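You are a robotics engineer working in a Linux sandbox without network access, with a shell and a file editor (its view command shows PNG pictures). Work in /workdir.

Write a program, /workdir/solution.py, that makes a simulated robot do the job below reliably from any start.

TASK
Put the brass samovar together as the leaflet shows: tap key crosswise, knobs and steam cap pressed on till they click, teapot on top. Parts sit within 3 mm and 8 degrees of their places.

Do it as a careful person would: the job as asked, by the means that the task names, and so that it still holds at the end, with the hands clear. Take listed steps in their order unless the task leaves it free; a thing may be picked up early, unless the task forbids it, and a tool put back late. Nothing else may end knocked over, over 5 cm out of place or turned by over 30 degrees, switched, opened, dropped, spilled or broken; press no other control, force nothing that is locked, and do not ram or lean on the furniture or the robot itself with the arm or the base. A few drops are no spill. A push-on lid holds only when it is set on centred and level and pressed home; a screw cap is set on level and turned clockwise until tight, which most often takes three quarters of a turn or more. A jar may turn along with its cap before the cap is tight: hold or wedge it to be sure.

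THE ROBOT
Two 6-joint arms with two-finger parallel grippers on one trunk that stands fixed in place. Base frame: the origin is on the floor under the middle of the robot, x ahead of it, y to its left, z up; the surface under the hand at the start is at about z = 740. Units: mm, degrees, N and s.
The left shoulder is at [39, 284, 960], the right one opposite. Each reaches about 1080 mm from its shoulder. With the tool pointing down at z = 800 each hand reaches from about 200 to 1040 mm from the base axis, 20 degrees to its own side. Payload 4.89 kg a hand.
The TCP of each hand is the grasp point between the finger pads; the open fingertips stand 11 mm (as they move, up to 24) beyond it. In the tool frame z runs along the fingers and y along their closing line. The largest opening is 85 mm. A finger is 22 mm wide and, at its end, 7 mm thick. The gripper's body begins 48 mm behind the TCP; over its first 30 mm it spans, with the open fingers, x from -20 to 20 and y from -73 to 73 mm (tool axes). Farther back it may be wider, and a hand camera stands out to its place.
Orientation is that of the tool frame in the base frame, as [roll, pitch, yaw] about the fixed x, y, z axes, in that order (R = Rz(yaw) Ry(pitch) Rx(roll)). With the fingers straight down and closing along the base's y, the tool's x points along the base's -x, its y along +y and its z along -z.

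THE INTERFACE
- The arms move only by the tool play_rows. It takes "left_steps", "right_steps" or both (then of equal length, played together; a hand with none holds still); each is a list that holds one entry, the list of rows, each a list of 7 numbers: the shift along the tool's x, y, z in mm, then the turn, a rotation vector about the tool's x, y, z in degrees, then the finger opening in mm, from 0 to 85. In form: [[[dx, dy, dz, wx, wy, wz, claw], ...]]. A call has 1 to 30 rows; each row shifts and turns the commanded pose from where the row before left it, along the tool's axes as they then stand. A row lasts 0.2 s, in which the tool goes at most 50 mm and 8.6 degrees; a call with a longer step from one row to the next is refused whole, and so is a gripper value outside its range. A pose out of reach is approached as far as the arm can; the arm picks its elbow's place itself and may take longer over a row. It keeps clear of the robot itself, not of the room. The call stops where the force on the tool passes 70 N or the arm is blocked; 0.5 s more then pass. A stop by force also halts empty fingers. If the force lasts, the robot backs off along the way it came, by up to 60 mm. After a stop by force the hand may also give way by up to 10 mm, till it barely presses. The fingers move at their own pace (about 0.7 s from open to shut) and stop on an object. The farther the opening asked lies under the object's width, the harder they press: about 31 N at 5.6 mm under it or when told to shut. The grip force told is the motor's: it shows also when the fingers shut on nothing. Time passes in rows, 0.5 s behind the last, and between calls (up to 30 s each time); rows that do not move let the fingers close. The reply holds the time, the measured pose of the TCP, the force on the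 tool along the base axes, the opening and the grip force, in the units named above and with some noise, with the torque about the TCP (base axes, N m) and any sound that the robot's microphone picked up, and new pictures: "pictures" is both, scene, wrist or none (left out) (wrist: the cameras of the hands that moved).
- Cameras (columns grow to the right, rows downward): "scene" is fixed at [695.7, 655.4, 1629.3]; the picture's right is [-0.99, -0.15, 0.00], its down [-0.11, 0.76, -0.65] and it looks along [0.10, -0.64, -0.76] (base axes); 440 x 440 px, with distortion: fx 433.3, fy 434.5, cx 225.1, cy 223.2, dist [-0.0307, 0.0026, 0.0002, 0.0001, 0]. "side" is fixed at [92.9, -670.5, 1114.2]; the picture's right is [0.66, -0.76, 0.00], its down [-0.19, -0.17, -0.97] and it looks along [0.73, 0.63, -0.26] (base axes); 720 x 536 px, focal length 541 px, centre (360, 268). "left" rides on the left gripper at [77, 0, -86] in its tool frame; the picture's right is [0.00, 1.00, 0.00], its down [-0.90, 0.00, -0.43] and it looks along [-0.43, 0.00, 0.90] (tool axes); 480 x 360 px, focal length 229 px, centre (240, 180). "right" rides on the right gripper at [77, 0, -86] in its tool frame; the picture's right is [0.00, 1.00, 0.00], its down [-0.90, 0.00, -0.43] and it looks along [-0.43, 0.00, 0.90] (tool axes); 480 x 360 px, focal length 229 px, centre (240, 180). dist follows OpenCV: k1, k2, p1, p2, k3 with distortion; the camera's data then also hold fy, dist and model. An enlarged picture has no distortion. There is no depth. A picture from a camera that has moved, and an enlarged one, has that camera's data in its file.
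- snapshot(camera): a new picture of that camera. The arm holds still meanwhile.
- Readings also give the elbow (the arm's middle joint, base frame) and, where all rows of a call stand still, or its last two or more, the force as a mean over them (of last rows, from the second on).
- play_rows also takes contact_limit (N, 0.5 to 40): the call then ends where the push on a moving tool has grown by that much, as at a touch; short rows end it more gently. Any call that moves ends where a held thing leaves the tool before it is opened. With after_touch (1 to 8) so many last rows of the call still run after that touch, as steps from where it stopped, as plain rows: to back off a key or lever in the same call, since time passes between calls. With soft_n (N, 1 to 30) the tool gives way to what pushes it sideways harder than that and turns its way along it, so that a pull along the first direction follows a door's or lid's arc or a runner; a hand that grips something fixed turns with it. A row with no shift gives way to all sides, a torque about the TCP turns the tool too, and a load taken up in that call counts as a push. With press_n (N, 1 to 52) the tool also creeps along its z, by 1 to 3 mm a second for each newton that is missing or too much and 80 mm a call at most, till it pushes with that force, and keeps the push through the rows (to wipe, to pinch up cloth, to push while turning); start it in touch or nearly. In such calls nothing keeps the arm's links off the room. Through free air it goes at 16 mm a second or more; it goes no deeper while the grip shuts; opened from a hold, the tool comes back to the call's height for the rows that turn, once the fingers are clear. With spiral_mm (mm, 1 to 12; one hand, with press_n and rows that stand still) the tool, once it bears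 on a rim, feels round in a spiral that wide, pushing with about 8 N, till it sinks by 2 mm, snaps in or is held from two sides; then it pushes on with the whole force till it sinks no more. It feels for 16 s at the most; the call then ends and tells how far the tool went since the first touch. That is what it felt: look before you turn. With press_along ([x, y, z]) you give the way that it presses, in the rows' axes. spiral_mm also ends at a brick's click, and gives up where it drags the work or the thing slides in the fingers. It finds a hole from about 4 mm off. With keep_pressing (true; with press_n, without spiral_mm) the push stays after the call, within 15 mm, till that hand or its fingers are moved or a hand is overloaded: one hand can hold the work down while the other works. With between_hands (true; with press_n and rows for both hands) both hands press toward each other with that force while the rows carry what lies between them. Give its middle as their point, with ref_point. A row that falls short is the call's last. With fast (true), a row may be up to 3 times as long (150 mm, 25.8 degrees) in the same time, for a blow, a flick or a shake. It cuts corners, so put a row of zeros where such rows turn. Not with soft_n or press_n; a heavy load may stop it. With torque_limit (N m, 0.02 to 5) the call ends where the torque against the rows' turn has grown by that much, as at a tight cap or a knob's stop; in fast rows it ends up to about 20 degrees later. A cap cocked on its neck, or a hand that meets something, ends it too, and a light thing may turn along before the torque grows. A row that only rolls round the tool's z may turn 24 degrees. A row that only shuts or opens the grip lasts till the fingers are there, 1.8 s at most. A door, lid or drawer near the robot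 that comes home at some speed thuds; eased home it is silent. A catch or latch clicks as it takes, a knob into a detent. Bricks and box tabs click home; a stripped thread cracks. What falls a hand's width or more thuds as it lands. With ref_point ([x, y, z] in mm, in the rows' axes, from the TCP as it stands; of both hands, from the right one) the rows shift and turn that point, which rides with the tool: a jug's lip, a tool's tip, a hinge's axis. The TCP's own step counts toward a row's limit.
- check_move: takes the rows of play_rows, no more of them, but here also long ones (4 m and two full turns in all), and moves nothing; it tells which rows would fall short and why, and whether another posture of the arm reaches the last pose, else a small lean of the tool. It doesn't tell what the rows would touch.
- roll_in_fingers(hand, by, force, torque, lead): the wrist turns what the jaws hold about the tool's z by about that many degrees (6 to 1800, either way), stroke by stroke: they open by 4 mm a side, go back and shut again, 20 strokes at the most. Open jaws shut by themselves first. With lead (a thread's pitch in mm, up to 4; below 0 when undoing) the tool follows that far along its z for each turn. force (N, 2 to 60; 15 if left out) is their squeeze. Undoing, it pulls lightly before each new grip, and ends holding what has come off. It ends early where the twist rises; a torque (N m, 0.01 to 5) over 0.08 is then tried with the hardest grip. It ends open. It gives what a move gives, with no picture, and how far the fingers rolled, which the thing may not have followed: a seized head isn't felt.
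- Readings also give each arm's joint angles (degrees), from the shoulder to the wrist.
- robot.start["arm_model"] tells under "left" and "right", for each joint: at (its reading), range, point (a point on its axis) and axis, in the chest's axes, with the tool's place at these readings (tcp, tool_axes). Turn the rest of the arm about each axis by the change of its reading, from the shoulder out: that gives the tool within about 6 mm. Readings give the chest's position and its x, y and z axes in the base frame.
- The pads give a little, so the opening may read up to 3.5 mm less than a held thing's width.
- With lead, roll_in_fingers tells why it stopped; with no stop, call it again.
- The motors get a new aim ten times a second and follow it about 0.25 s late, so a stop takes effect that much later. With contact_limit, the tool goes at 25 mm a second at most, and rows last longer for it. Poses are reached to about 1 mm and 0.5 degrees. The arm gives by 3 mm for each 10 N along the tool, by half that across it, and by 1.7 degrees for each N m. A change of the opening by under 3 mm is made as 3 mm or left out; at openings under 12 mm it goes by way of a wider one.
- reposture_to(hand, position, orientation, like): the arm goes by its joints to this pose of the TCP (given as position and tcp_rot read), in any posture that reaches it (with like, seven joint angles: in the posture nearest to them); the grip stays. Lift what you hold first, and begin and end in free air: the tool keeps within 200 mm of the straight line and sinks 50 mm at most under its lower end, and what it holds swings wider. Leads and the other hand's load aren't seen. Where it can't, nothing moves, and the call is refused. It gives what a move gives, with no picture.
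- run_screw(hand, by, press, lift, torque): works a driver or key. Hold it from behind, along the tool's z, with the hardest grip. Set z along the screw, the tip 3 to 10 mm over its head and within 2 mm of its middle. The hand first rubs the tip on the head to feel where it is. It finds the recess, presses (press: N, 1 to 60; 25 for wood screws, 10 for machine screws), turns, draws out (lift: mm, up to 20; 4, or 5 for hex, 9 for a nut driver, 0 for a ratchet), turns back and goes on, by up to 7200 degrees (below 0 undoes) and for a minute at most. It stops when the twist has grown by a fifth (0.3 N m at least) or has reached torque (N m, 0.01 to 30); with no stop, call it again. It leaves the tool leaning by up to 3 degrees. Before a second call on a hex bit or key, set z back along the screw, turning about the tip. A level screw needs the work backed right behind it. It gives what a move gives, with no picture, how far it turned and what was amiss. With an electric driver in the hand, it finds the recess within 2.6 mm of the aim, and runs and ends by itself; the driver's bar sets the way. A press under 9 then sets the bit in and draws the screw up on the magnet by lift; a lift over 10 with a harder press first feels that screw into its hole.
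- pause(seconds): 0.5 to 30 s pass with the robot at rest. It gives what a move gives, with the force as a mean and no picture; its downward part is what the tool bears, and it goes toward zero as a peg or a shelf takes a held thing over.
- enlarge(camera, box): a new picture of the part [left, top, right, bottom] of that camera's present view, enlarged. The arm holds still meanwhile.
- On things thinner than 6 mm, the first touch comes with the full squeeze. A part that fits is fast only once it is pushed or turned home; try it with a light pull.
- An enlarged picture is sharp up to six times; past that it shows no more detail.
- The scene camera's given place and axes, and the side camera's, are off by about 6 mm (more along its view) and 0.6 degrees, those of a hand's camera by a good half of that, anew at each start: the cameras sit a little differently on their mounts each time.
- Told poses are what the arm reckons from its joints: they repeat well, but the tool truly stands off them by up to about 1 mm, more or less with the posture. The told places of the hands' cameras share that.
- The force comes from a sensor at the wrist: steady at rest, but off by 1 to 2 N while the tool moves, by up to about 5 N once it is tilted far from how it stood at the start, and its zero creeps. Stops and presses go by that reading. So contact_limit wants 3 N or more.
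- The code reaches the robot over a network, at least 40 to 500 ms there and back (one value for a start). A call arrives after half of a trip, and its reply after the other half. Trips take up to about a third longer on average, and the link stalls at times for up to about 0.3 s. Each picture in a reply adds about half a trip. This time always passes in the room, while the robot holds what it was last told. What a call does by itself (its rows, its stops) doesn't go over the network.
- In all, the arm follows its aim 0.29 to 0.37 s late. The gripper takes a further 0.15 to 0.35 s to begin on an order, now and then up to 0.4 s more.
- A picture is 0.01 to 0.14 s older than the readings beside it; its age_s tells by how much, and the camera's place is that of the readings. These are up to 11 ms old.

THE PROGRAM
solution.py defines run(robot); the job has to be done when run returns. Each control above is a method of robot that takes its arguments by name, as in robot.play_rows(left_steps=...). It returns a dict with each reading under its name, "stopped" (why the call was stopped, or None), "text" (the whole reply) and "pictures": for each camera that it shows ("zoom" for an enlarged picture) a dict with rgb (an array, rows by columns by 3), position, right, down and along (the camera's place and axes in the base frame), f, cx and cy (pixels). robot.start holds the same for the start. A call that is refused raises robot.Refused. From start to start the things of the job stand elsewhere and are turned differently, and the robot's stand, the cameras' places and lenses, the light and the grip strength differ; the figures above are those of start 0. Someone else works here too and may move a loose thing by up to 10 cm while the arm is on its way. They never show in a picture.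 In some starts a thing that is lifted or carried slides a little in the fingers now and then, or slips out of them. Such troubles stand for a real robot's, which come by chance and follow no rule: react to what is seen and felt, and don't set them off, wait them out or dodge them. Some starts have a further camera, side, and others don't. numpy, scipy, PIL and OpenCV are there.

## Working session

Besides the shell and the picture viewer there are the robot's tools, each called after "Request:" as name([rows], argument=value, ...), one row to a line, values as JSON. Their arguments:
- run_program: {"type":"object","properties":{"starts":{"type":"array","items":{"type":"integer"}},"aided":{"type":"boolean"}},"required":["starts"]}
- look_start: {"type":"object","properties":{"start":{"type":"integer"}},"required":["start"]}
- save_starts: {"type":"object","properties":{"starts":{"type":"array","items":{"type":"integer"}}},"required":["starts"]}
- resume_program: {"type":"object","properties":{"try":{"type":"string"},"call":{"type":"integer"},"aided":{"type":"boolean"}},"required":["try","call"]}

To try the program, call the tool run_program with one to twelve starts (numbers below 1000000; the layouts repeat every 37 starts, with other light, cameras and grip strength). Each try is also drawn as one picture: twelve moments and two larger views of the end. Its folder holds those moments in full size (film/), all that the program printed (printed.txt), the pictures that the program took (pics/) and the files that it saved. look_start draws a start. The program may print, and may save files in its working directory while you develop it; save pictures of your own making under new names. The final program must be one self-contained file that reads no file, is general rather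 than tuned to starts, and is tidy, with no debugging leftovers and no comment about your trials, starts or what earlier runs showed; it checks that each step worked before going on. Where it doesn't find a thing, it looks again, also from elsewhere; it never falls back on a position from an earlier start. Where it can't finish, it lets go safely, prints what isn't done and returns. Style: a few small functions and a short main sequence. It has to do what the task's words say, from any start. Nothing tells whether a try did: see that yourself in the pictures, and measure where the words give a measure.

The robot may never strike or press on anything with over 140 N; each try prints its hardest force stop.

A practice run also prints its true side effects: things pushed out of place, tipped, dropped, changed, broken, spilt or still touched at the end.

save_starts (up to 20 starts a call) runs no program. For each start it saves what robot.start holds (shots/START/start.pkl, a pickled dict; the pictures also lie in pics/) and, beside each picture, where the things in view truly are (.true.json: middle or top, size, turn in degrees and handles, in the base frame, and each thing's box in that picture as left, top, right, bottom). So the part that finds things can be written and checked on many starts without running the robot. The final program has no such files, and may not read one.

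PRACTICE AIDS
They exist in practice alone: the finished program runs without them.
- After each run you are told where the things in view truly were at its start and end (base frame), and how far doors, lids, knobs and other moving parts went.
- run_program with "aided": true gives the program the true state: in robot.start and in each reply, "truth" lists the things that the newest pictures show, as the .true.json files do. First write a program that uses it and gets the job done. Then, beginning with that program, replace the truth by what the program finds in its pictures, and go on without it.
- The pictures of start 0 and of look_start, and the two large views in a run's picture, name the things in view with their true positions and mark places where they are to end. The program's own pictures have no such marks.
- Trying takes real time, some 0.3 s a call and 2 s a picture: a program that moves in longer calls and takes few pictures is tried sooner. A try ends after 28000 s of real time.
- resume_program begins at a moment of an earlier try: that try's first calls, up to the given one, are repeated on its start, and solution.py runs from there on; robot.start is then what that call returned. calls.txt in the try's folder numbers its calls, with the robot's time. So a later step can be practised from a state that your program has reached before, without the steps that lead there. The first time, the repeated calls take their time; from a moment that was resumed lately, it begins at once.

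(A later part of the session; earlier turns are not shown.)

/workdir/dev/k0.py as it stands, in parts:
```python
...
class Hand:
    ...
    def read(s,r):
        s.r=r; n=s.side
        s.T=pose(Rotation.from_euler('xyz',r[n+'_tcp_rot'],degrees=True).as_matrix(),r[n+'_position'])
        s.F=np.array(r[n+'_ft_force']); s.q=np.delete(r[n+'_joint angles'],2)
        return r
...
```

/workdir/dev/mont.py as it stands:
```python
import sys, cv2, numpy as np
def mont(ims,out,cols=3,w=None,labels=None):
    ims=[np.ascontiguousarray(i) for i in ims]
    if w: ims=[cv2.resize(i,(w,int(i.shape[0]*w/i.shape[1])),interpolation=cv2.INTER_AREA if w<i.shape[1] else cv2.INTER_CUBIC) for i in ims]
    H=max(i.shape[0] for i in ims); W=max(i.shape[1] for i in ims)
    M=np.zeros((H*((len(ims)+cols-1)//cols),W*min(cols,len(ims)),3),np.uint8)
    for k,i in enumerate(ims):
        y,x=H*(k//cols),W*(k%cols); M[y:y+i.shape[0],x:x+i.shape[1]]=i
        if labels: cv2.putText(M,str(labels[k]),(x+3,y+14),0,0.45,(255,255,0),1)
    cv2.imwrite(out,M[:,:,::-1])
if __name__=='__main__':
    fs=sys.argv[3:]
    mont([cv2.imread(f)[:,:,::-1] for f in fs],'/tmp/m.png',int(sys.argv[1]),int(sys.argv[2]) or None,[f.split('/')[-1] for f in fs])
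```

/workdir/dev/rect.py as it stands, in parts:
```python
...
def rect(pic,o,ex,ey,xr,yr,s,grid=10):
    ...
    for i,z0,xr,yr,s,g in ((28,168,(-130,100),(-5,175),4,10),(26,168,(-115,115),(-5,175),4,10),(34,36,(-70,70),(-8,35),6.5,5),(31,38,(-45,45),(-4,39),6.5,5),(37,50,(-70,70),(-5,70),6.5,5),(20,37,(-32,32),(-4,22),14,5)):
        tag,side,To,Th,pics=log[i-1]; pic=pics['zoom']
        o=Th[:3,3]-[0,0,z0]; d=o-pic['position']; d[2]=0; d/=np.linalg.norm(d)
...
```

View /tmp/m.png

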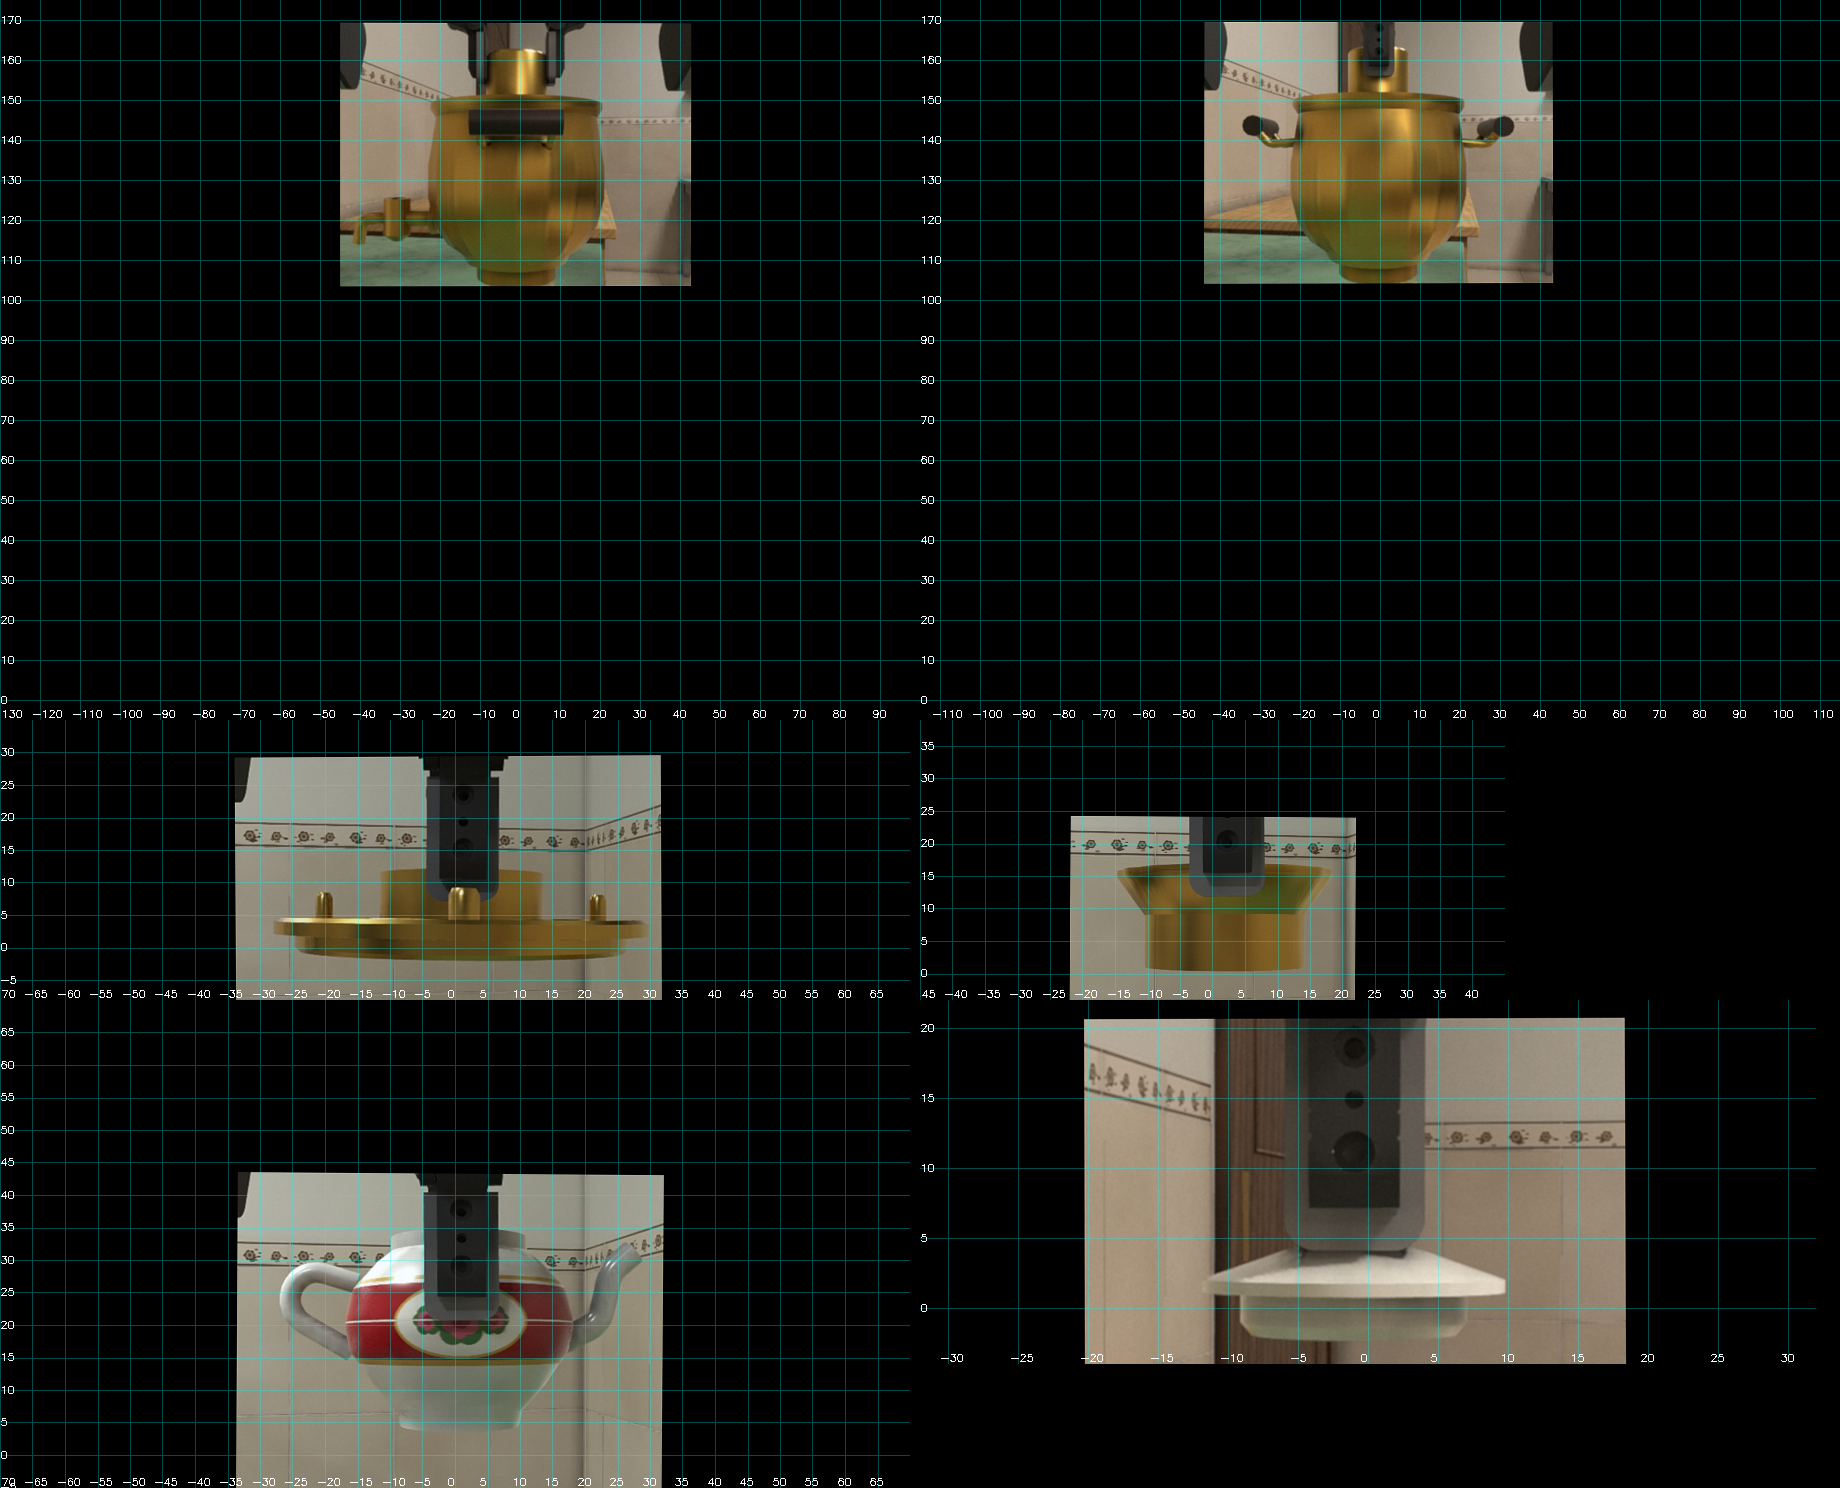

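```bash
cd /workdir; sed -i 's/tag,side,To,Th,pics/tag,side,Th,To,pics/' dev/rect.py; python3 dev/rect.py
```

```text
(no output)
```

View /tmp/m.png

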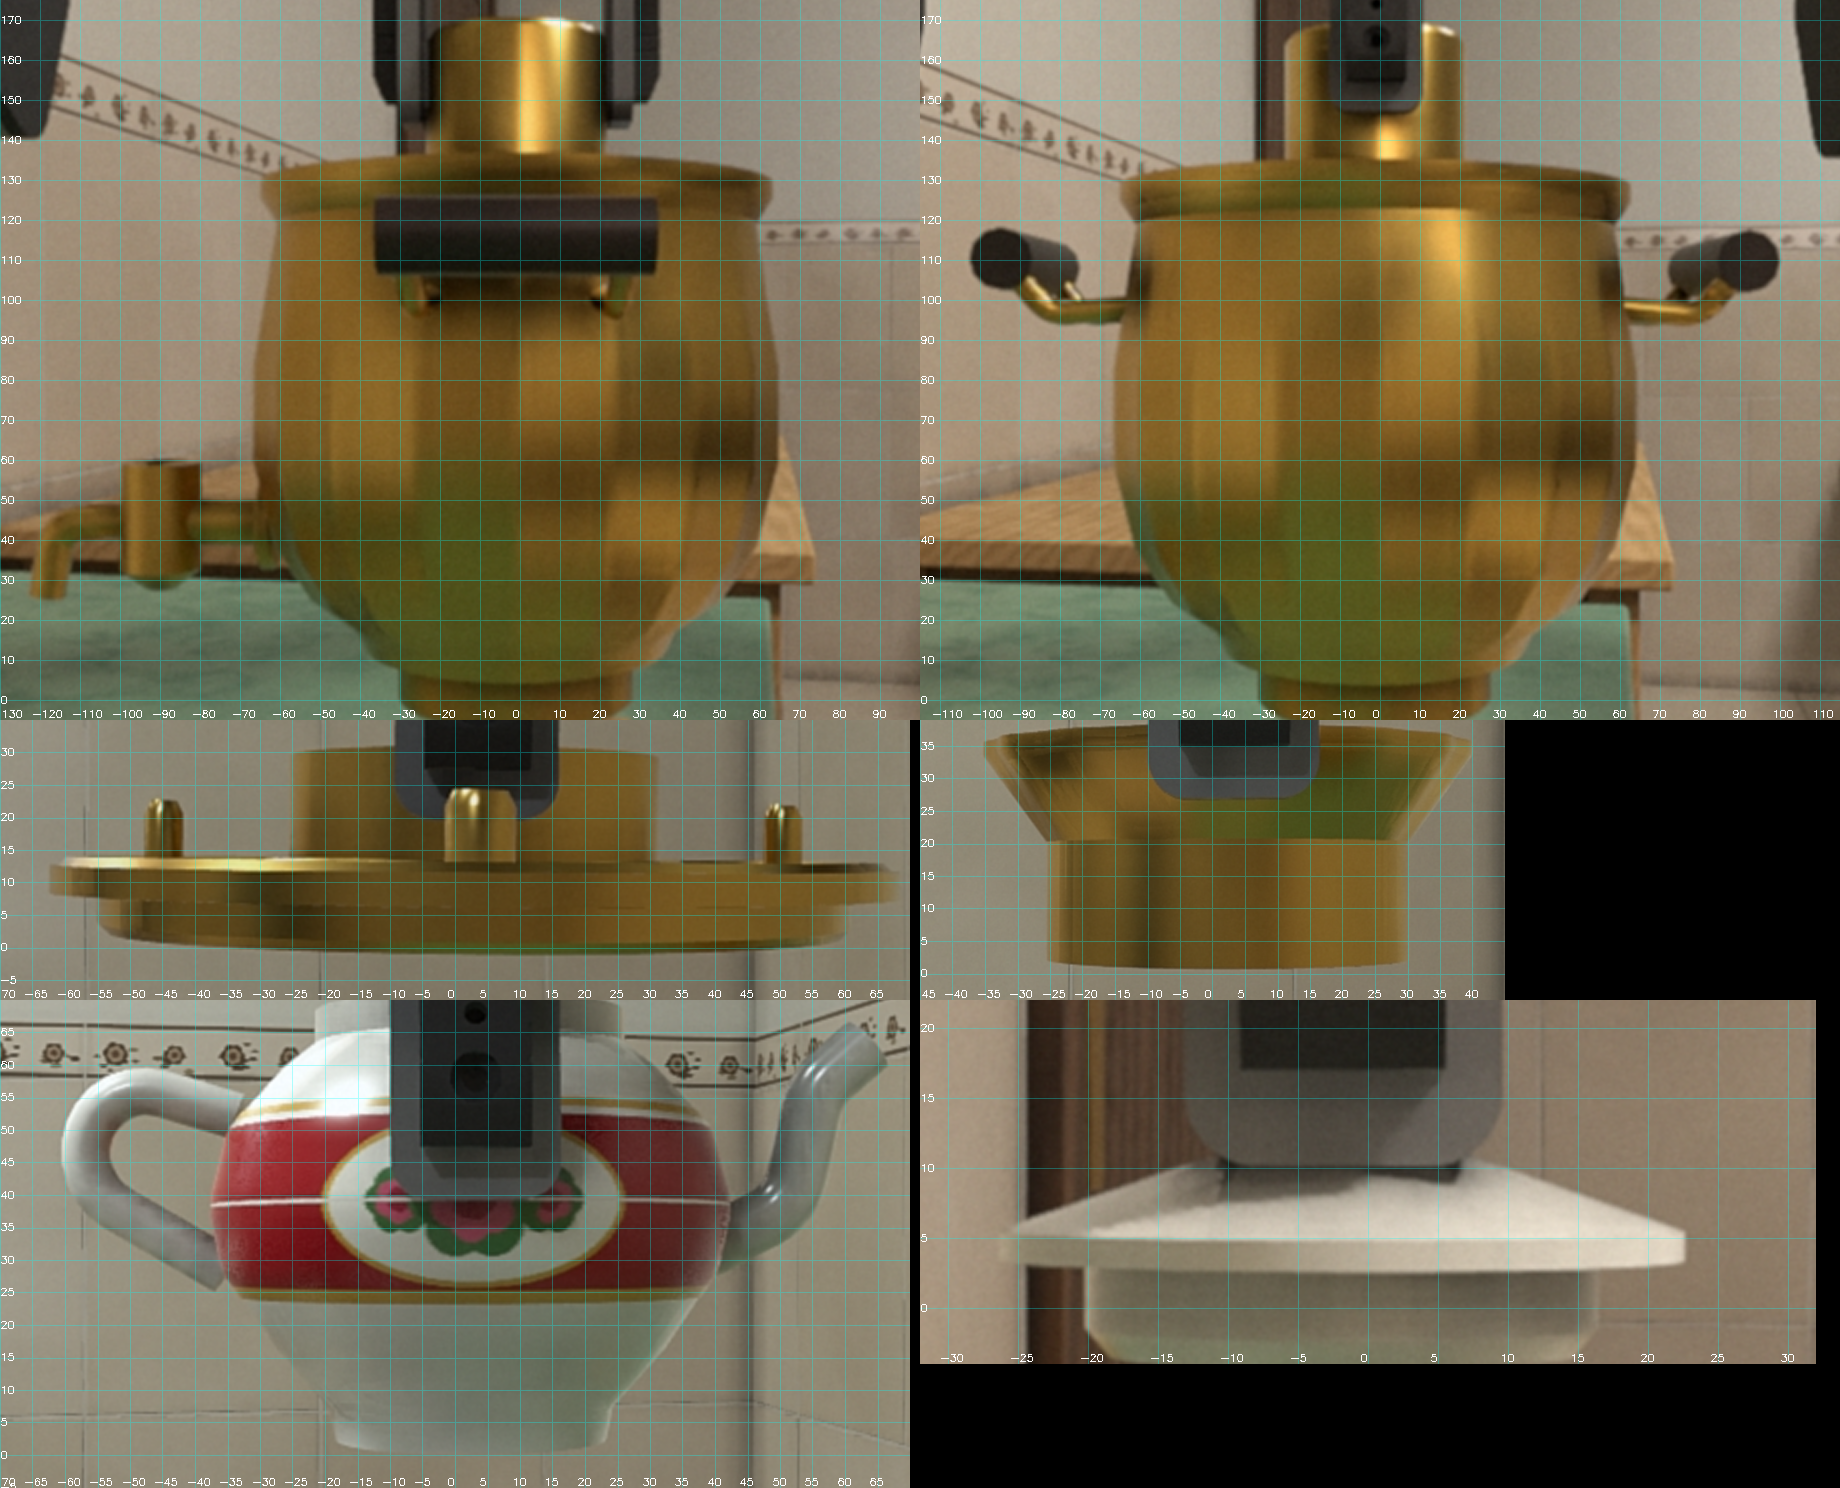

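```bash
cd /workdir; cat > /tmp/r2.py <<'EOF'
import sys; sys.path.insert(0,'/workdir/dev')
from rect import *
log=pickle.load(open('runs/004_start0/log.pkl','rb'))
ims=[]
for i,ax in ((8,0),(11,1),(14,1),(17,1)):
    tag,side,Th,To,pics=log[i-1]; pic=pics['zoom']
    ims.append(rect(pic,Th[:3,3],Th[:3,ax],Th[:3,2],(-60,120) if ax==0 else (-80,80),(-170,35),2.6,20))
a=np.hstack(ims)
log=pickle.load(open('runs/003_start0/log.pkl','rb'))
ims=[]
X,Y,Z=np.eye(3)
def d(a): return np.array([np.cos(np.radians(a)),np.sin(np.radians(a)),0])
ims.append(rect(log[16][-1]['zoom'],np.array([746,-268,751.]),d(94),d(4),(-16,16),(-22,22),11,5))
ims.append(rect(log[11][-1]['zoom'],np.array([668,-45,748.5]),d(227),d(137),(-16,16),(-22,22),11,5))
ims.append(rect(log[9][-1]['zoom'],np.array([961,39,740.]),d(58),Z,(-25,25),(-6,62),11*44/68,5))
import json
pic=json.load(open('runs/001_start0/pics/008_zoom.json')); pic={k:np.array(v) for k,v in pic.items()}; pic['rgb']=cv2.imread('runs/001_start0/pics/008_zoom.png')[:,:,::-1].copy()
ims.append(rect(pic,np.array([870,-50,740.]),d(-51),Z,(-65,65),(-30,62),11*44/92,10))
H=max(i.shape[0] for i in ims)
b=np.hstack([np.pad(i,((0,H-i.shape[0]),(0,0),(0,0))) for i in ims])
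W=max(a.shape[1],b.shape[1])
cv2.imwrite('/tmp/m.png',np.vstack([np.pad(i,((0,0),(0,W-i.shape[1]),(0,0))) for i in (a,b)])[:,:,::-1])
EOF
python3 /tmp/r2.py
```

```text
(no output)
```

View /tmp/m.png

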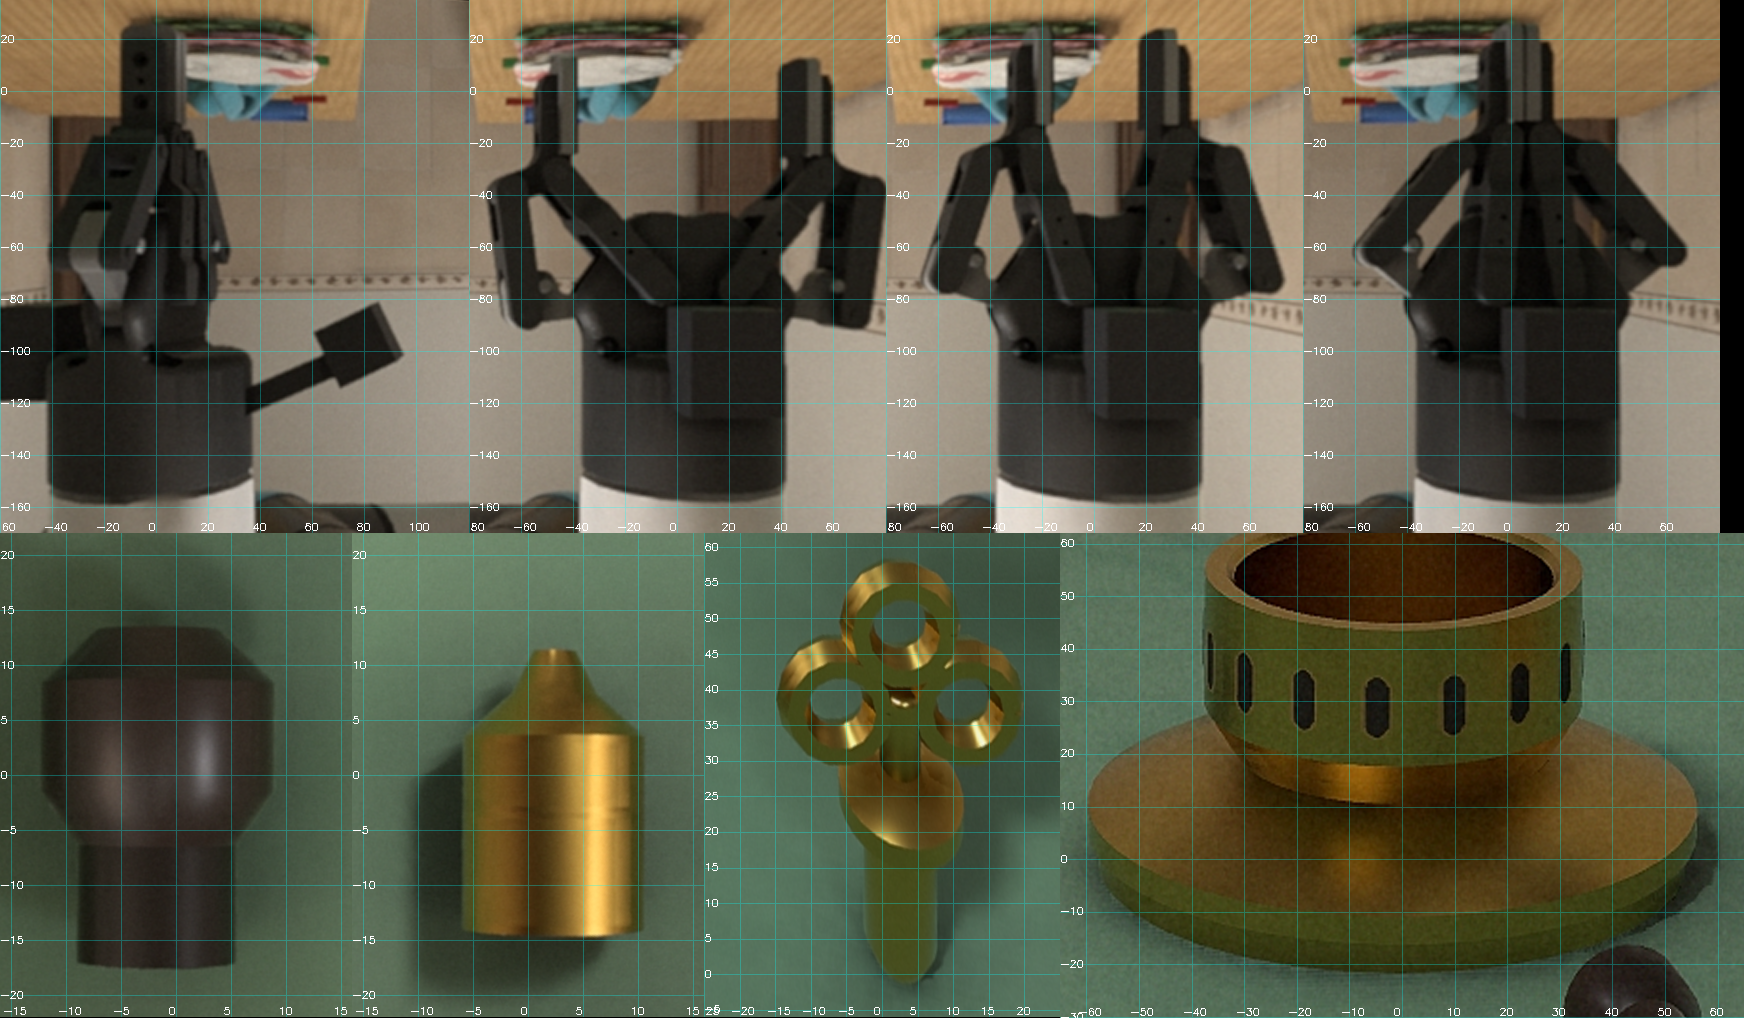

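```bash
cd /workdir/dev; python3 - <<'EOF'
import pickle,numpy as np
from scipy.spatial.transform import Rotation as R
np.set_printoptions(precision=4,suppress=True)
log=pickle.load(open('../runs/003_start0/log.pkl','rb'))
D=[]
for tag,side,T,p in log:
    p=p['zoom']; C=np.eye(4); C[:3,:3]=np.array([p['right'],p['down'],p['along']]).T; C[:3,3]=p['position']
    D.append(np.linalg.inv(T)@C)
D=np.array(D); print(D.mean(0)); print(D.std(0)); print(np.degrees(np.arctan2(-D.mean(0)[0,2],D.mean(0)[2,2])))
EOF
cat > p1_geom.py <<'EOF'
"""Assemble the brass samovar in the leaflet's order, with two arms and their hand cameras.

Units are mm, degrees and N. A pose is a 4 x 4 matrix in the base frame. A part's own frame has
its origin in the middle of its foot and z along its axis; the urn's tap points along its -y.
"""
import itertools
from collections import namedtuple

import cv2
import numpy as np
from scipy.ndimage import gaussian_filter1d, maximum_filter1d
from scipy.spatial.transform import Rotation

TABLE = 740.0
X, Y, Z = np.eye(3)
inv = np.linalg.inv
norm = np.linalg.norm


class Trouble(Exception):
    """A step did not work out."""


# ---------------------------------------------------------------- poses

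def shift(x=0.0, y=0.0, z=0.0):
    pose = np.eye(4)
    pose[:3, 3] = x, y, z
    return pose


def turn(vector):
    pose = np.eye(4)
    pose[:3, :3] = cv2.Rodrigues(np.radians(np.asarray(vector, float)))[0]
    return pose


def turn_of(pose):
    return Rotation.from_matrix(pose[:3, :3]).as_rotvec(degrees=True)


def nudge(step):
    """The pose made of three shifts and a rotation vector."""
    return shift(*step[:3]) @ turn(step[3:])


def apply(pose, points):
    return np.asarray(points) @ pose[:3, :3].T + pose[:3, 3]


def bearing(vector):
    return np.degrees(np.arctan2(vector[1], vector[0]))


def angle_between(a, b):
    return np.degrees(np.arctan2(norm(np.cross(a, b)), np.dot(a, b)))


def swing(a, b):
    """The shortest rotation vector that takes direction a to direction b."""
    axis = np.cross(a, b)
    return angle_between(a, b) * (axis / norm(axis) if norm(axis) > 1e-9 else X)


# ---------------------------------------------------------------- solids

def ring(radius, height, angles):
    return np.stack(np.broadcast_arrays(radius * np.cos(angles), radius * np.sin(angles), height), -1)


class Lathe:
    """A solid of revolution, given as r, z, r, z, ... anticlockwise round its section."""

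    def __init__(self, *profile, frame=np.eye(4)):
        self.frame = frame
        self.corners = np.reshape(profile, (-1, 2)).astype(float)
        self.sides = np.diff(self.corners, axis=0)
        self.normals = self.sides[:, ::-1] * (1, -1) / norm(self.sides, axis=1)[:, None]

    def skin(self, spacing):
        points = []
        for corner, side in zip(self.corners, self.sides):
            for share in np.linspace(0, 1, int(norm(side) / spacing) + 1, endpoint=False):
                r, z = corner + share * side
                points.append(ring(r, z, np.linspace(0, 2 * np.pi, int(6.3 * r / spacing) + 4, endpoint=False)))
        return np.vstack(points)

    def edges(self, eye, spacing):
        """Points, tangents and outward directions along the creases and contours seen from eye."""
        found = []
        for (r, z), before, after in zip(self.corners[1:], self.normals, np.roll(self.normals, -1, 0)):
            if r > 0:
                angles = np.linspace(0, 2 * np.pi, int(6.3 * r / spacing) + 8, endpoint=False)
                points = ring(r, z, angles)
                facing = [np.sum(ring(*normal, angles) * (eye - points), 1) > 0 for normal in (before, after)]
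                sharp = before @ after < 0.8
                keep = facing[0] | facing[1] if sharp else facing[0] ^ facing[1]
                found.append(np.stack([points, ring(1, 0, angles + np.pi / 2), ring(*before + after, angles)], 1)[keep])
        for (r, z), side, normal in zip(self.corners, self.sides, self.normals):
            cosine = (r - normal[1] * (eye[2] - z) / normal[0]) / (norm(eye[:2]) + 1e-9) if normal[0] > 0 else 2
            if abs(cosine) < 1:
                count = int(norm(side) / spacing) + 1
                along = (r, z) + (np.arange(count)[:, None] + 0.5) / count * side
                for angle in np.arctan2(eye[1], eye[0]) + np.arccos(cosine) * np.array([-1, 1]):
                    angles = np.full(count, angle)
                    found.append(np.stack([ring(*along.T, angles), ring(*side, angles), ring(*normal, angles)], 1))
        return np.vstack(found)

    def hides(self, points, eye):
        """Which of the lines from the points to eye pass through the solid."""
        ray = eye - points
        rise = np.where(np.abs(ray[:, 2:]) < 1e-3, 1e-3, ray[:, 2:])
        first, slope = (self.corners[:-1, 1] - points[:, 2:]) / rise, self.sides[:, 1] / rise
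        flat = np.sum(ray[:, :2] ** 2, 1)[:, None]
        mixed = np.sum(ray[:, :2] * points[:, :2], 1)[:, None]
        own = np.sum(points[:, :2] ** 2, 1)[:, None]
        r, dr = self.corners[:-1, 0], self.sides[:, 0]
        a = flat * slope ** 2 - dr ** 2 + 1e-12
        b = (flat * first + mixed) * slope - r * dr
        square = b * b - a * (own + (2 * mixed + flat * first) * first - r * r)
        root, hit = np.sqrt(np.abs(square)), False
        for share in (-b - root) / a, (-b + root) / a:
            hit = hit | (square > 0) & (np.abs(share - 0.5) < 0.5) & (np.abs(first + share * slope - 0.5) < 0.5)
        return hit.any(1)


class Block:
    """A box between two corners."""

    def __init__(self, low, high, frame=np.eye(4)):
        self.frame = frame @ shift(*np.add(low, high) / 2)
        self.half = np.abs(np.subtract(high, low)) / 2

    def skin(self, spacing):
        grid = np.meshgrid(*[np.linspace(-h, h, int(2 * h / spacing) + 2) for h in self.half])
        points = np.stack(grid, -1).reshape(-1, 3)
        return points[self.distance(points) > -1e-6]

    def edges(self, eye, spacing):
        found = []
        for axis, signs in itertools.product(range(3), itertools.product((-1, 1), repeat=2)):
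            out, tangent = np.insert(signs, axis, 0), np.eye(3)[axis]
            along = np.arange(2 - self.half[axis], self.half[axis] - 2, spacing)
            found += [[out * self.half + a * tangent, tangent, out] for a in along]
        return np.array(found)

    def hides(self, points, eye):
        ray = eye - points + 1e-9
        middle, half = -points / ray, self.half / np.abs(ray)
        return np.maximum((middle - half).max(1), 0) < np.minimum((middle + half).min(1), 1)

    def distance(self, points):
        over = np.abs(points) - self.half
        return norm(np.maximum(over, 0), axis=1) + np.minimum(over.max(1), 0)


def rods(radius, *joints):
    """Round bars from joint to joint."""
    return [Lathe(0, 0, radius, 0, radius, norm(b - a), 0, norm(b - a), frame=shift(*a) @ turn(swing(Z, b - a)))
            for a, b in itertools.pairwise(np.array(joints, float))]


def hidden(bodies, points, eye):
    """Which points are hidden from eye by the bodies, each a pair of solids and their pose."""
    result = np.zeros(len(points), bool)
    for solids, pose in bodies:
        for solid in solids:
            local = inv(pose @ solid.frame)
            result[~result] = solid.hides(apply(local, points[~result]), apply(local, eye))
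    return result


def outline(solids, pose, eye, spacing, others):
    """Points and tangents, in the base frame, of the edges of the solids that eye can see."""
    edges = []
    for solid in solids:
        frame = pose @ solid.frame
        edges.append(solid.edges(apply(inv(frame), eye), spacing) @ frame[:3, :3].T)
        edges[-1][:, 0] += frame[:3, 3]
    points, tangents, out = np.vstack(edges).transpose(1, 0, 2)
    lifted = points + 0.2 * out / norm(out, axis=1)[:, None]
    seen = ~hidden([(solids, pose), *others], lifted, eye)
    return points[seen], tangents[seen]


def finger_tip(gap):
    """How far the fingertips stand beyond the TCP at this opening."""
    return np.sqrt(57.15 ** 2 - (gap / 2 - 5.5) ** 2) - 32.6


def bar(a, b, width, thickness):
    """A link of the gripper between two points (y, z)."""
    a, b = np.array([0, *a]), np.array([0, *b])
    return Block((-width, -thickness, -thickness), (width, thickness, norm(b - a) + thickness),
                 shift(*a) @ turn(swing(Z, b - a)))


def gripper(gap):
    """The hand as boxes in the tool's frame; the first two are the finger pads."""
    tip, y = finger_tip(gap), gap / 2
    knuckle = 57 + 0.13 * gap, tip - 85 - 0.1 * gap
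    sides = [[Block((-11, s * y, tip - 37.5), (11, s * (y + 7), tip)),
              Block((-7.5, s * y, tip - 45), (7.5, s * (y + 13.5), tip - 6.5)),
              bar((s * (y + 7.5), tip - 44), (s * 13, -76), 19.5, 6),
              bar((s * (y + 25), tip - 50), (s * knuckle[0], knuckle[1]), 13.5, 6.5)] for s in (-1, 1)]
    return [*itertools.chain(*zip(*sides)), Block((-20, -22, -100), (20, 22, -48)),
            Block((-22, -68, -100), (22, 68, -65)), Block((-40, -40, -200), (40, 40, -98)),
            Block((38, -18, -124), (97, 18, -80))]
EOF
cat > models0.py <<'EOF'
def key_ring(x, z):
    return Lathe(4, 0, 5.1, -2, 7.3, -2, 8.4, 0, 7.3, 2, 5.1, 2, 4, 0, frame=shift(x, 0, z) @ turn(90 * X))
def handle(s):
    return rods(7, (s*88,-26,112),(s*88,26,112))+[r for y in (-21,21) for r in rods(2.8,(s*62,y,99),(s*78,y,99),(s*86,y,107))]
def pin(x,y,r,top):
    return Lathe(0,11,r,11,r,top-1.5,r-1,top,0,top,frame=shift(x,y))
M=dict(
stand=[Lathe(0,0,55,0,58,4,58,10,29,19,29,22,36,30,36,55,32,55,30.5,53.5,30.5,33,0,33)],
grate=[Lathe(0,0,29,0,29,4,6,4,6,29,5,30,0,30)],
urn=[Lathe(20,0,29,0,29,10,37,11,39,19,52,27,62,45,65.5,63,65.5,82,62,110,60,122,63,129,63,133,57,133,57,40,22,30,22,167,21,168,19,168,19,0,20,0),
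     Lathe(0,30,5,31,9.5,35,9.5,62,6.5,62,5.3,60.5,5.3,40,0,40,frame=shift(0,-88.5)),
     *rods(4.5,(0,-62,47),(0,-80,47)),*rods(4.2,(0,-97,47),(0,-112,45),(0,-117,39),(0,-118,28)),*handle(1),*handle(-1)],
key=[Lathe(0,0,2.5,0,5,5,5,20,8.7,20,8.7,23,2.8,25,2.8,38,0,38),key_ring(-9,37),key_ring(9,37),key_ring(0,47.3)],
lid=[Lathe(53,0,55,0,56,1,56,6,62.5,6,62.5,11,27.5,11,27.5,27,23,27,23,6,53,6,53,0),pin(-46.5,0,2.75,20),pin(46.5,0,2.75,20),pin(0,46.5,4.3,21)],
knob=[Lathe(0,9,3,9,3,1,4,0,7.4,0,7.4,11,10.8,15.5,10.8,26,5.5,31,0,31)],
cap=[Lathe(0,10,4.6,10,4.6,1,5.6,0,8.4,0,8.4,18,3.5,22,2,26,0,26)],
crown=[Lathe(25,0,27.5,0,27.5,18.5,37,32,36.5,33,34.5,33,25,19,16,19,16,16,23.5,16,23.5,1.5,25,0)],
teapot=[Lathe(0,0,20.5,0,21,5,34,23,38.5,35,36.5,48,30,56,23,61,23,66,19.5,66,19.5,8,0,8),
        *rods(3.6,(36,0,29),(46,0,35),(50,0,50),(53,0,56),(60,0,62)),*rods(3.6,(-35,0,50),(-48,0,54),(-56,0,52),(-59,0,44),(-55,0,36),(-38,0,27))],
teapot_lid=[Lathe(0,0,17,0,18.5,2,18.5,7.5,25,7.5,25,9.5,8,15,8,26,4,31,0,31)],
block=[Block((-30,-25,0),(30,25,26))],
)
EOF
cat > p2_fit.py <<'EOF'


# ---------------------------------------------------------------- fitting edges in pictures

CAMERA = np.array([[0, -0.9035, -0.4286, 77], [1, 0, 0, 0], [0, -0.4286, 0.9035, -86], [0, 0, 0, 1]])
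OPPONENT = np.array([[0.33, 0.33, 0.33], [1.2, -1.2, 0], [0.5, 0.5, -1]], np.float32)


class View:
    """A picture of a hand camera, with the camera's pose after calibration."""

    def __init__(self, picture, mount, gap):
        self.rgb, self.f = picture["rgb"], picture["f"]
        self.centre = np.array([picture["cx"], picture["cy"]]) - 0.5
        self.told = np.eye(4)
        self.told[:3] = np.transpose([picture[key] for key in ("right", "down", "along", "position")])
        self.tool = self.told @ inv(CAMERA)
        self.camera = self.told @ mount
        self.hand = gripper(gap)[:-1], self.tool
        self.smooth = cv2.GaussianBlur(self.rgb.astype(np.float32) @ OPPONENT.T, (0, 0), 1.0)

    @property
    def eye(self):
        return self.camera[:3, 3]

    def project(self, points):
        local = apply(inv(self.camera), points)
        return self.centre + self.f * local[..., :2] / np.maximum(local[..., 2:], 1)

    def at_height(self, pixels, z):
        """Where the rays of these pixels meet the level z."""
        rays = np.insert((pixels - self.centre) / self.f, 2, 1, axis=-1) @ self.camera[:3, :3].T
        return self.eye + rays * (z - self.eye[2]) / np.minimum(rays[..., 2:], -0.05)

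    def contains(self, pixels, border=3):
        return np.all((pixels > border) & (pixels < np.array(self.rgb.shape[1::-1]) - border - 1), axis=-1)


def sample(image, pixels):
    return cv2.remap(image, pixels.astype(np.float32), None, cv2.INTER_LINEAR, borderMode=cv2.BORDER_REPLICATE)


class Probes:
    """Short lines across a model's edges, and where along each the picture shows an edge."""
    REACH = 48

    def __init__(self, view, solids, pose, others=()):
        self.scale = view.f / norm(pose[:3, 3] - view.eye)
        points, tangents = outline(solids, pose, view.eye, 5 / self.scale, [view.hand, *others])
        pixels = view.project(points)
        along = view.project(points + 0.01 * tangents) - pixels
        along /= norm(along, axis=1)[:, None] + 1e-12
        keep = view.contains(pixels)
        if keep.sum() < 20:
            raise Trouble("the part is out of sight")
        self.points, self.pixels, along = points[keep], pixels[keep], along[keep]
        self.view, self.across = view, along[:, ::-1] * (1, -1)
        self.steps = np.arange(-self.REACH, self.REACH + 1)
        lines = self.pixels[:, None] + self.steps[:, None] * self.across[:, None]
        strips = [sample(view.smooth, lines + k * along[:, None]) for k in (-2, 0, 2)]
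        slope = norm(np.gradient(np.mean(strips, 0), axis=1), axis=2)
        slope = np.maximum(slope - 0.5 * norm(strips[2] - strips[0], axis=2) / 4, 0)
        before, after = np.roll(slope, 1, 1), np.roll(slope, -1, 1)
        peak = (slope > before) & (slope >= after) & (np.abs(self.steps) < self.REACH)
        self.strength = peak * slope ** 2 / (slope ** 2 + 2.5 ** 2)
        self.offsets = self.steps + peak * 0.5 * (after - before) / np.maximum(2 * slope - before - after, 1e-6)

    def rates(self, frame):
        """Pixels across each edge for a small nudge of the model about this frame."""
        moved = [apply(frame @ nudge(0.01 * step) @ inv(frame), self.points) for step in np.eye(6)]
        return np.sum((self.view.project(np.array(moved)) - self.pixels) * self.across, 2).T / 0.01

    def support(self, expected, blur):
        """Edge strength summed over the probes, for each row of expected offsets."""
        wide = gaussian_filter1d(maximum_filter1d(self.strength, 2 * int(blur) + 1), blur)
        columns = np.clip(np.rint(expected).astype(int) + self.REACH, 0, 2 * self.REACH)
        return wide[np.arange(len(wide)), columns].sum(-1)

    def match(self, expected, blur):
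        """The offset of the edge near each expected one, and how sure it is."""
        weights = self.strength * np.exp(-0.5 * ((self.offsets - expected[:, None]) / blur) ** 2)
        total = weights.sum(1) + 1e-9
        return np.sum(weights * self.offsets, 1) / total, weights.max(1)


def descend(probes, rates, step, spread, blurs):
    """Pull the nudge toward the nearest edges; spread is how far each of its six parts may be off."""
    for blur in blurs:
        matrix, vector, support = np.diag(1 / spread ** 2), np.zeros(6), []
        for lines, rate in zip(probes, rates):
            offsets, weights = lines.match(rate @ step, blur)
            matrix += 0.1 * rate.T * weights @ rate
            vector += 0.1 * rate.T * weights @ offsets
            support.append(weights)
        step = np.linalg.solve(matrix, vector)
    return np.concatenate(support).mean(), step


def fit(views, solids, pose, spread, frame=None, others=()):
    """The pose near the given one whose edges suit the views best, and the share of edges found.

    spread tells how far the pose may be off along and about the axes of frame."""
    spread = np.maximum(spread, 1e-3)
    frame = shift(*pose[:3, 3]) if frame is None else frame
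    probes = [Probes(view, solids, pose, others) for view in views]
    rates = [lines.rates(frame) for lines in probes]
    tries = np.random.default_rng(0).normal(size=(2500, 6)) * spread
    support = sum(lines.support(tries @ rate.T, 2.0) for lines, rate in zip(probes, rates))
    starts = [np.zeros(6), *tries[np.argsort(-support)[:6]]]
    step = max((descend(probes, rates, start, spread, (3, 3, 2, 2, 1.5, 1.5)) for start in starts), key=lambda r: r[0])[1]
    pose = frame @ nudge(step) @ inv(frame) @ pose
    probes = [Probes(view, solids, pose, others) for view in views]
    rates = [lines.rates(frame) for lines in probes]
    support, step = descend(probes, rates, np.zeros(6), spread * 0.5, (2, 1.5, 1.5, 1.5))
    return frame @ nudge(step) @ inv(frame) @ pose, support
EOF
cat > ov.py <<'EOF'
import sys,pickle,time; sys.path.insert(0,'/workdir/dev')
from mont import mont
for f in ('p1_geom.py','models0.py','p2_fit.py'): exec(open('/workdir/dev/'+f).read())
np.set_printoptions(precision=2,suppress=True,linewidth=170)
def draw(view,solids,pose,others=(),s=1,im=None):
    im=cv2.resize(view.rgb,None,fx=s,fy=s,interpolation=cv2.INTER_CUBIC) if im is None else im
    try: P=Probes(view,solids,pose,others)
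    except Trouble: return im
    o,w=P.match(np.zeros(len(P.pixels)),1.5)
    for p,k in zip(P.pixels,w):
        cv2.circle(im,tuple(np.rint(((p+.5)*s-.5)*8).astype(int)),6,(0,255,255) if k>.3 else (255,0,255),-1,cv2.LINE_AA,3)
    return im
def lying(x,y,r,yaw,c,tilt=90): return shift(x,y,TABLE+r)@turn(yaw*Z)@turn(tilt*Y)@shift(0,0,-c)
if __name__=='__main__':
    log=pickle.load(open('/workdir/runs/003_start0/log.pkl','rb'))
    st=lambda x,y,a:shift(x,y,TABLE)@turn(a*Z)
    J=[(1,'urn',st(904,298,173)),(4,'teapot_lid',st(735,313,0)),(6,'block',st(705,180,-90)),(9,'grate',st(833,65,0)),(10,'key',st(961,39,58)),(11,'stand',st(870,-50,0)),
       (14,'cap',lying(668,-45,8.4,137+90,13)),(16,'knob',lying(812,-151,10.8,-128+90,15.5)),(22,'crown',st(789,-356,0)),(21,'crown',st(789,-356,0)),(23,'lid',st(943,-240,20)),(24,'teapot',st(949,-401,30))]
    ims=[]
    for i,n,p in J:
        v=View(log[i-1][-1]['zoom'],np.eye(4),85); t=time.time()
        q,s=fit([v],M[n],p,np.array([3,3,1,0,0,2])); print(n,q[:3,3],s,time.time()-t)
        ims.append(draw(v,M[n],q))
    mont(ims,'/tmp/m.png',4)
EOF
python3 ov.py
```

```text
[[ -0.0002  -0.9032  -0.4291  75.7109]
 [  1.      -0.0002  -0.0001  -0.3009]
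 [ -0.      -0.4291   0.9032 -85.9193]
 [  0.       0.       0.       1.    ]]
[[0.0004 0.0002 0.0005 0.634 ]
 [0.     0.0005 0.0005 0.268 ]
 [0.0005 0.0005 0.0002 0.5739]
 [0.     0.     0.     0.    ]]
25.41307510174986
urn [904.27 302.15 740.77] 0.5545679626645805 0.12293744087219238
teapot_lid [738.05 314.78 740.15] 0.7100531635393035 0.031897783279418945
block [708.77 181.2  738.05] 0.9529048835947999 0.025954484939575195
grate [837.72  66.03 739.86] 0.6777244582353774 0.031839609146118164
key [964.3   40.54 739.85] 0.4990432951372541 0.06033039093017578
stand [873.4  -51.23 734.01] 0.7069184902439856 0.05415153503417969
cap [674.05 -34.14 747.93] 0.1486988745302832 0.01817941665649414
knob [ 794.99 -137.35  750.43] 0.0929978309187032 0.03126215934753418
crown [ 790.6  -358.25  735.63] 0.47461555882237866 0.07996201515197754
crown [ 788.62 -357.79  734.47] 0.5901541795727788 0.0615992546081543
lid [ 943.06 -241.36  737.3 ] 0.6418314052360012 0.05411648750305176
teapot [ 946.86 -402.52  738.34] 0.5530311883971092 0.052587032318115234
```

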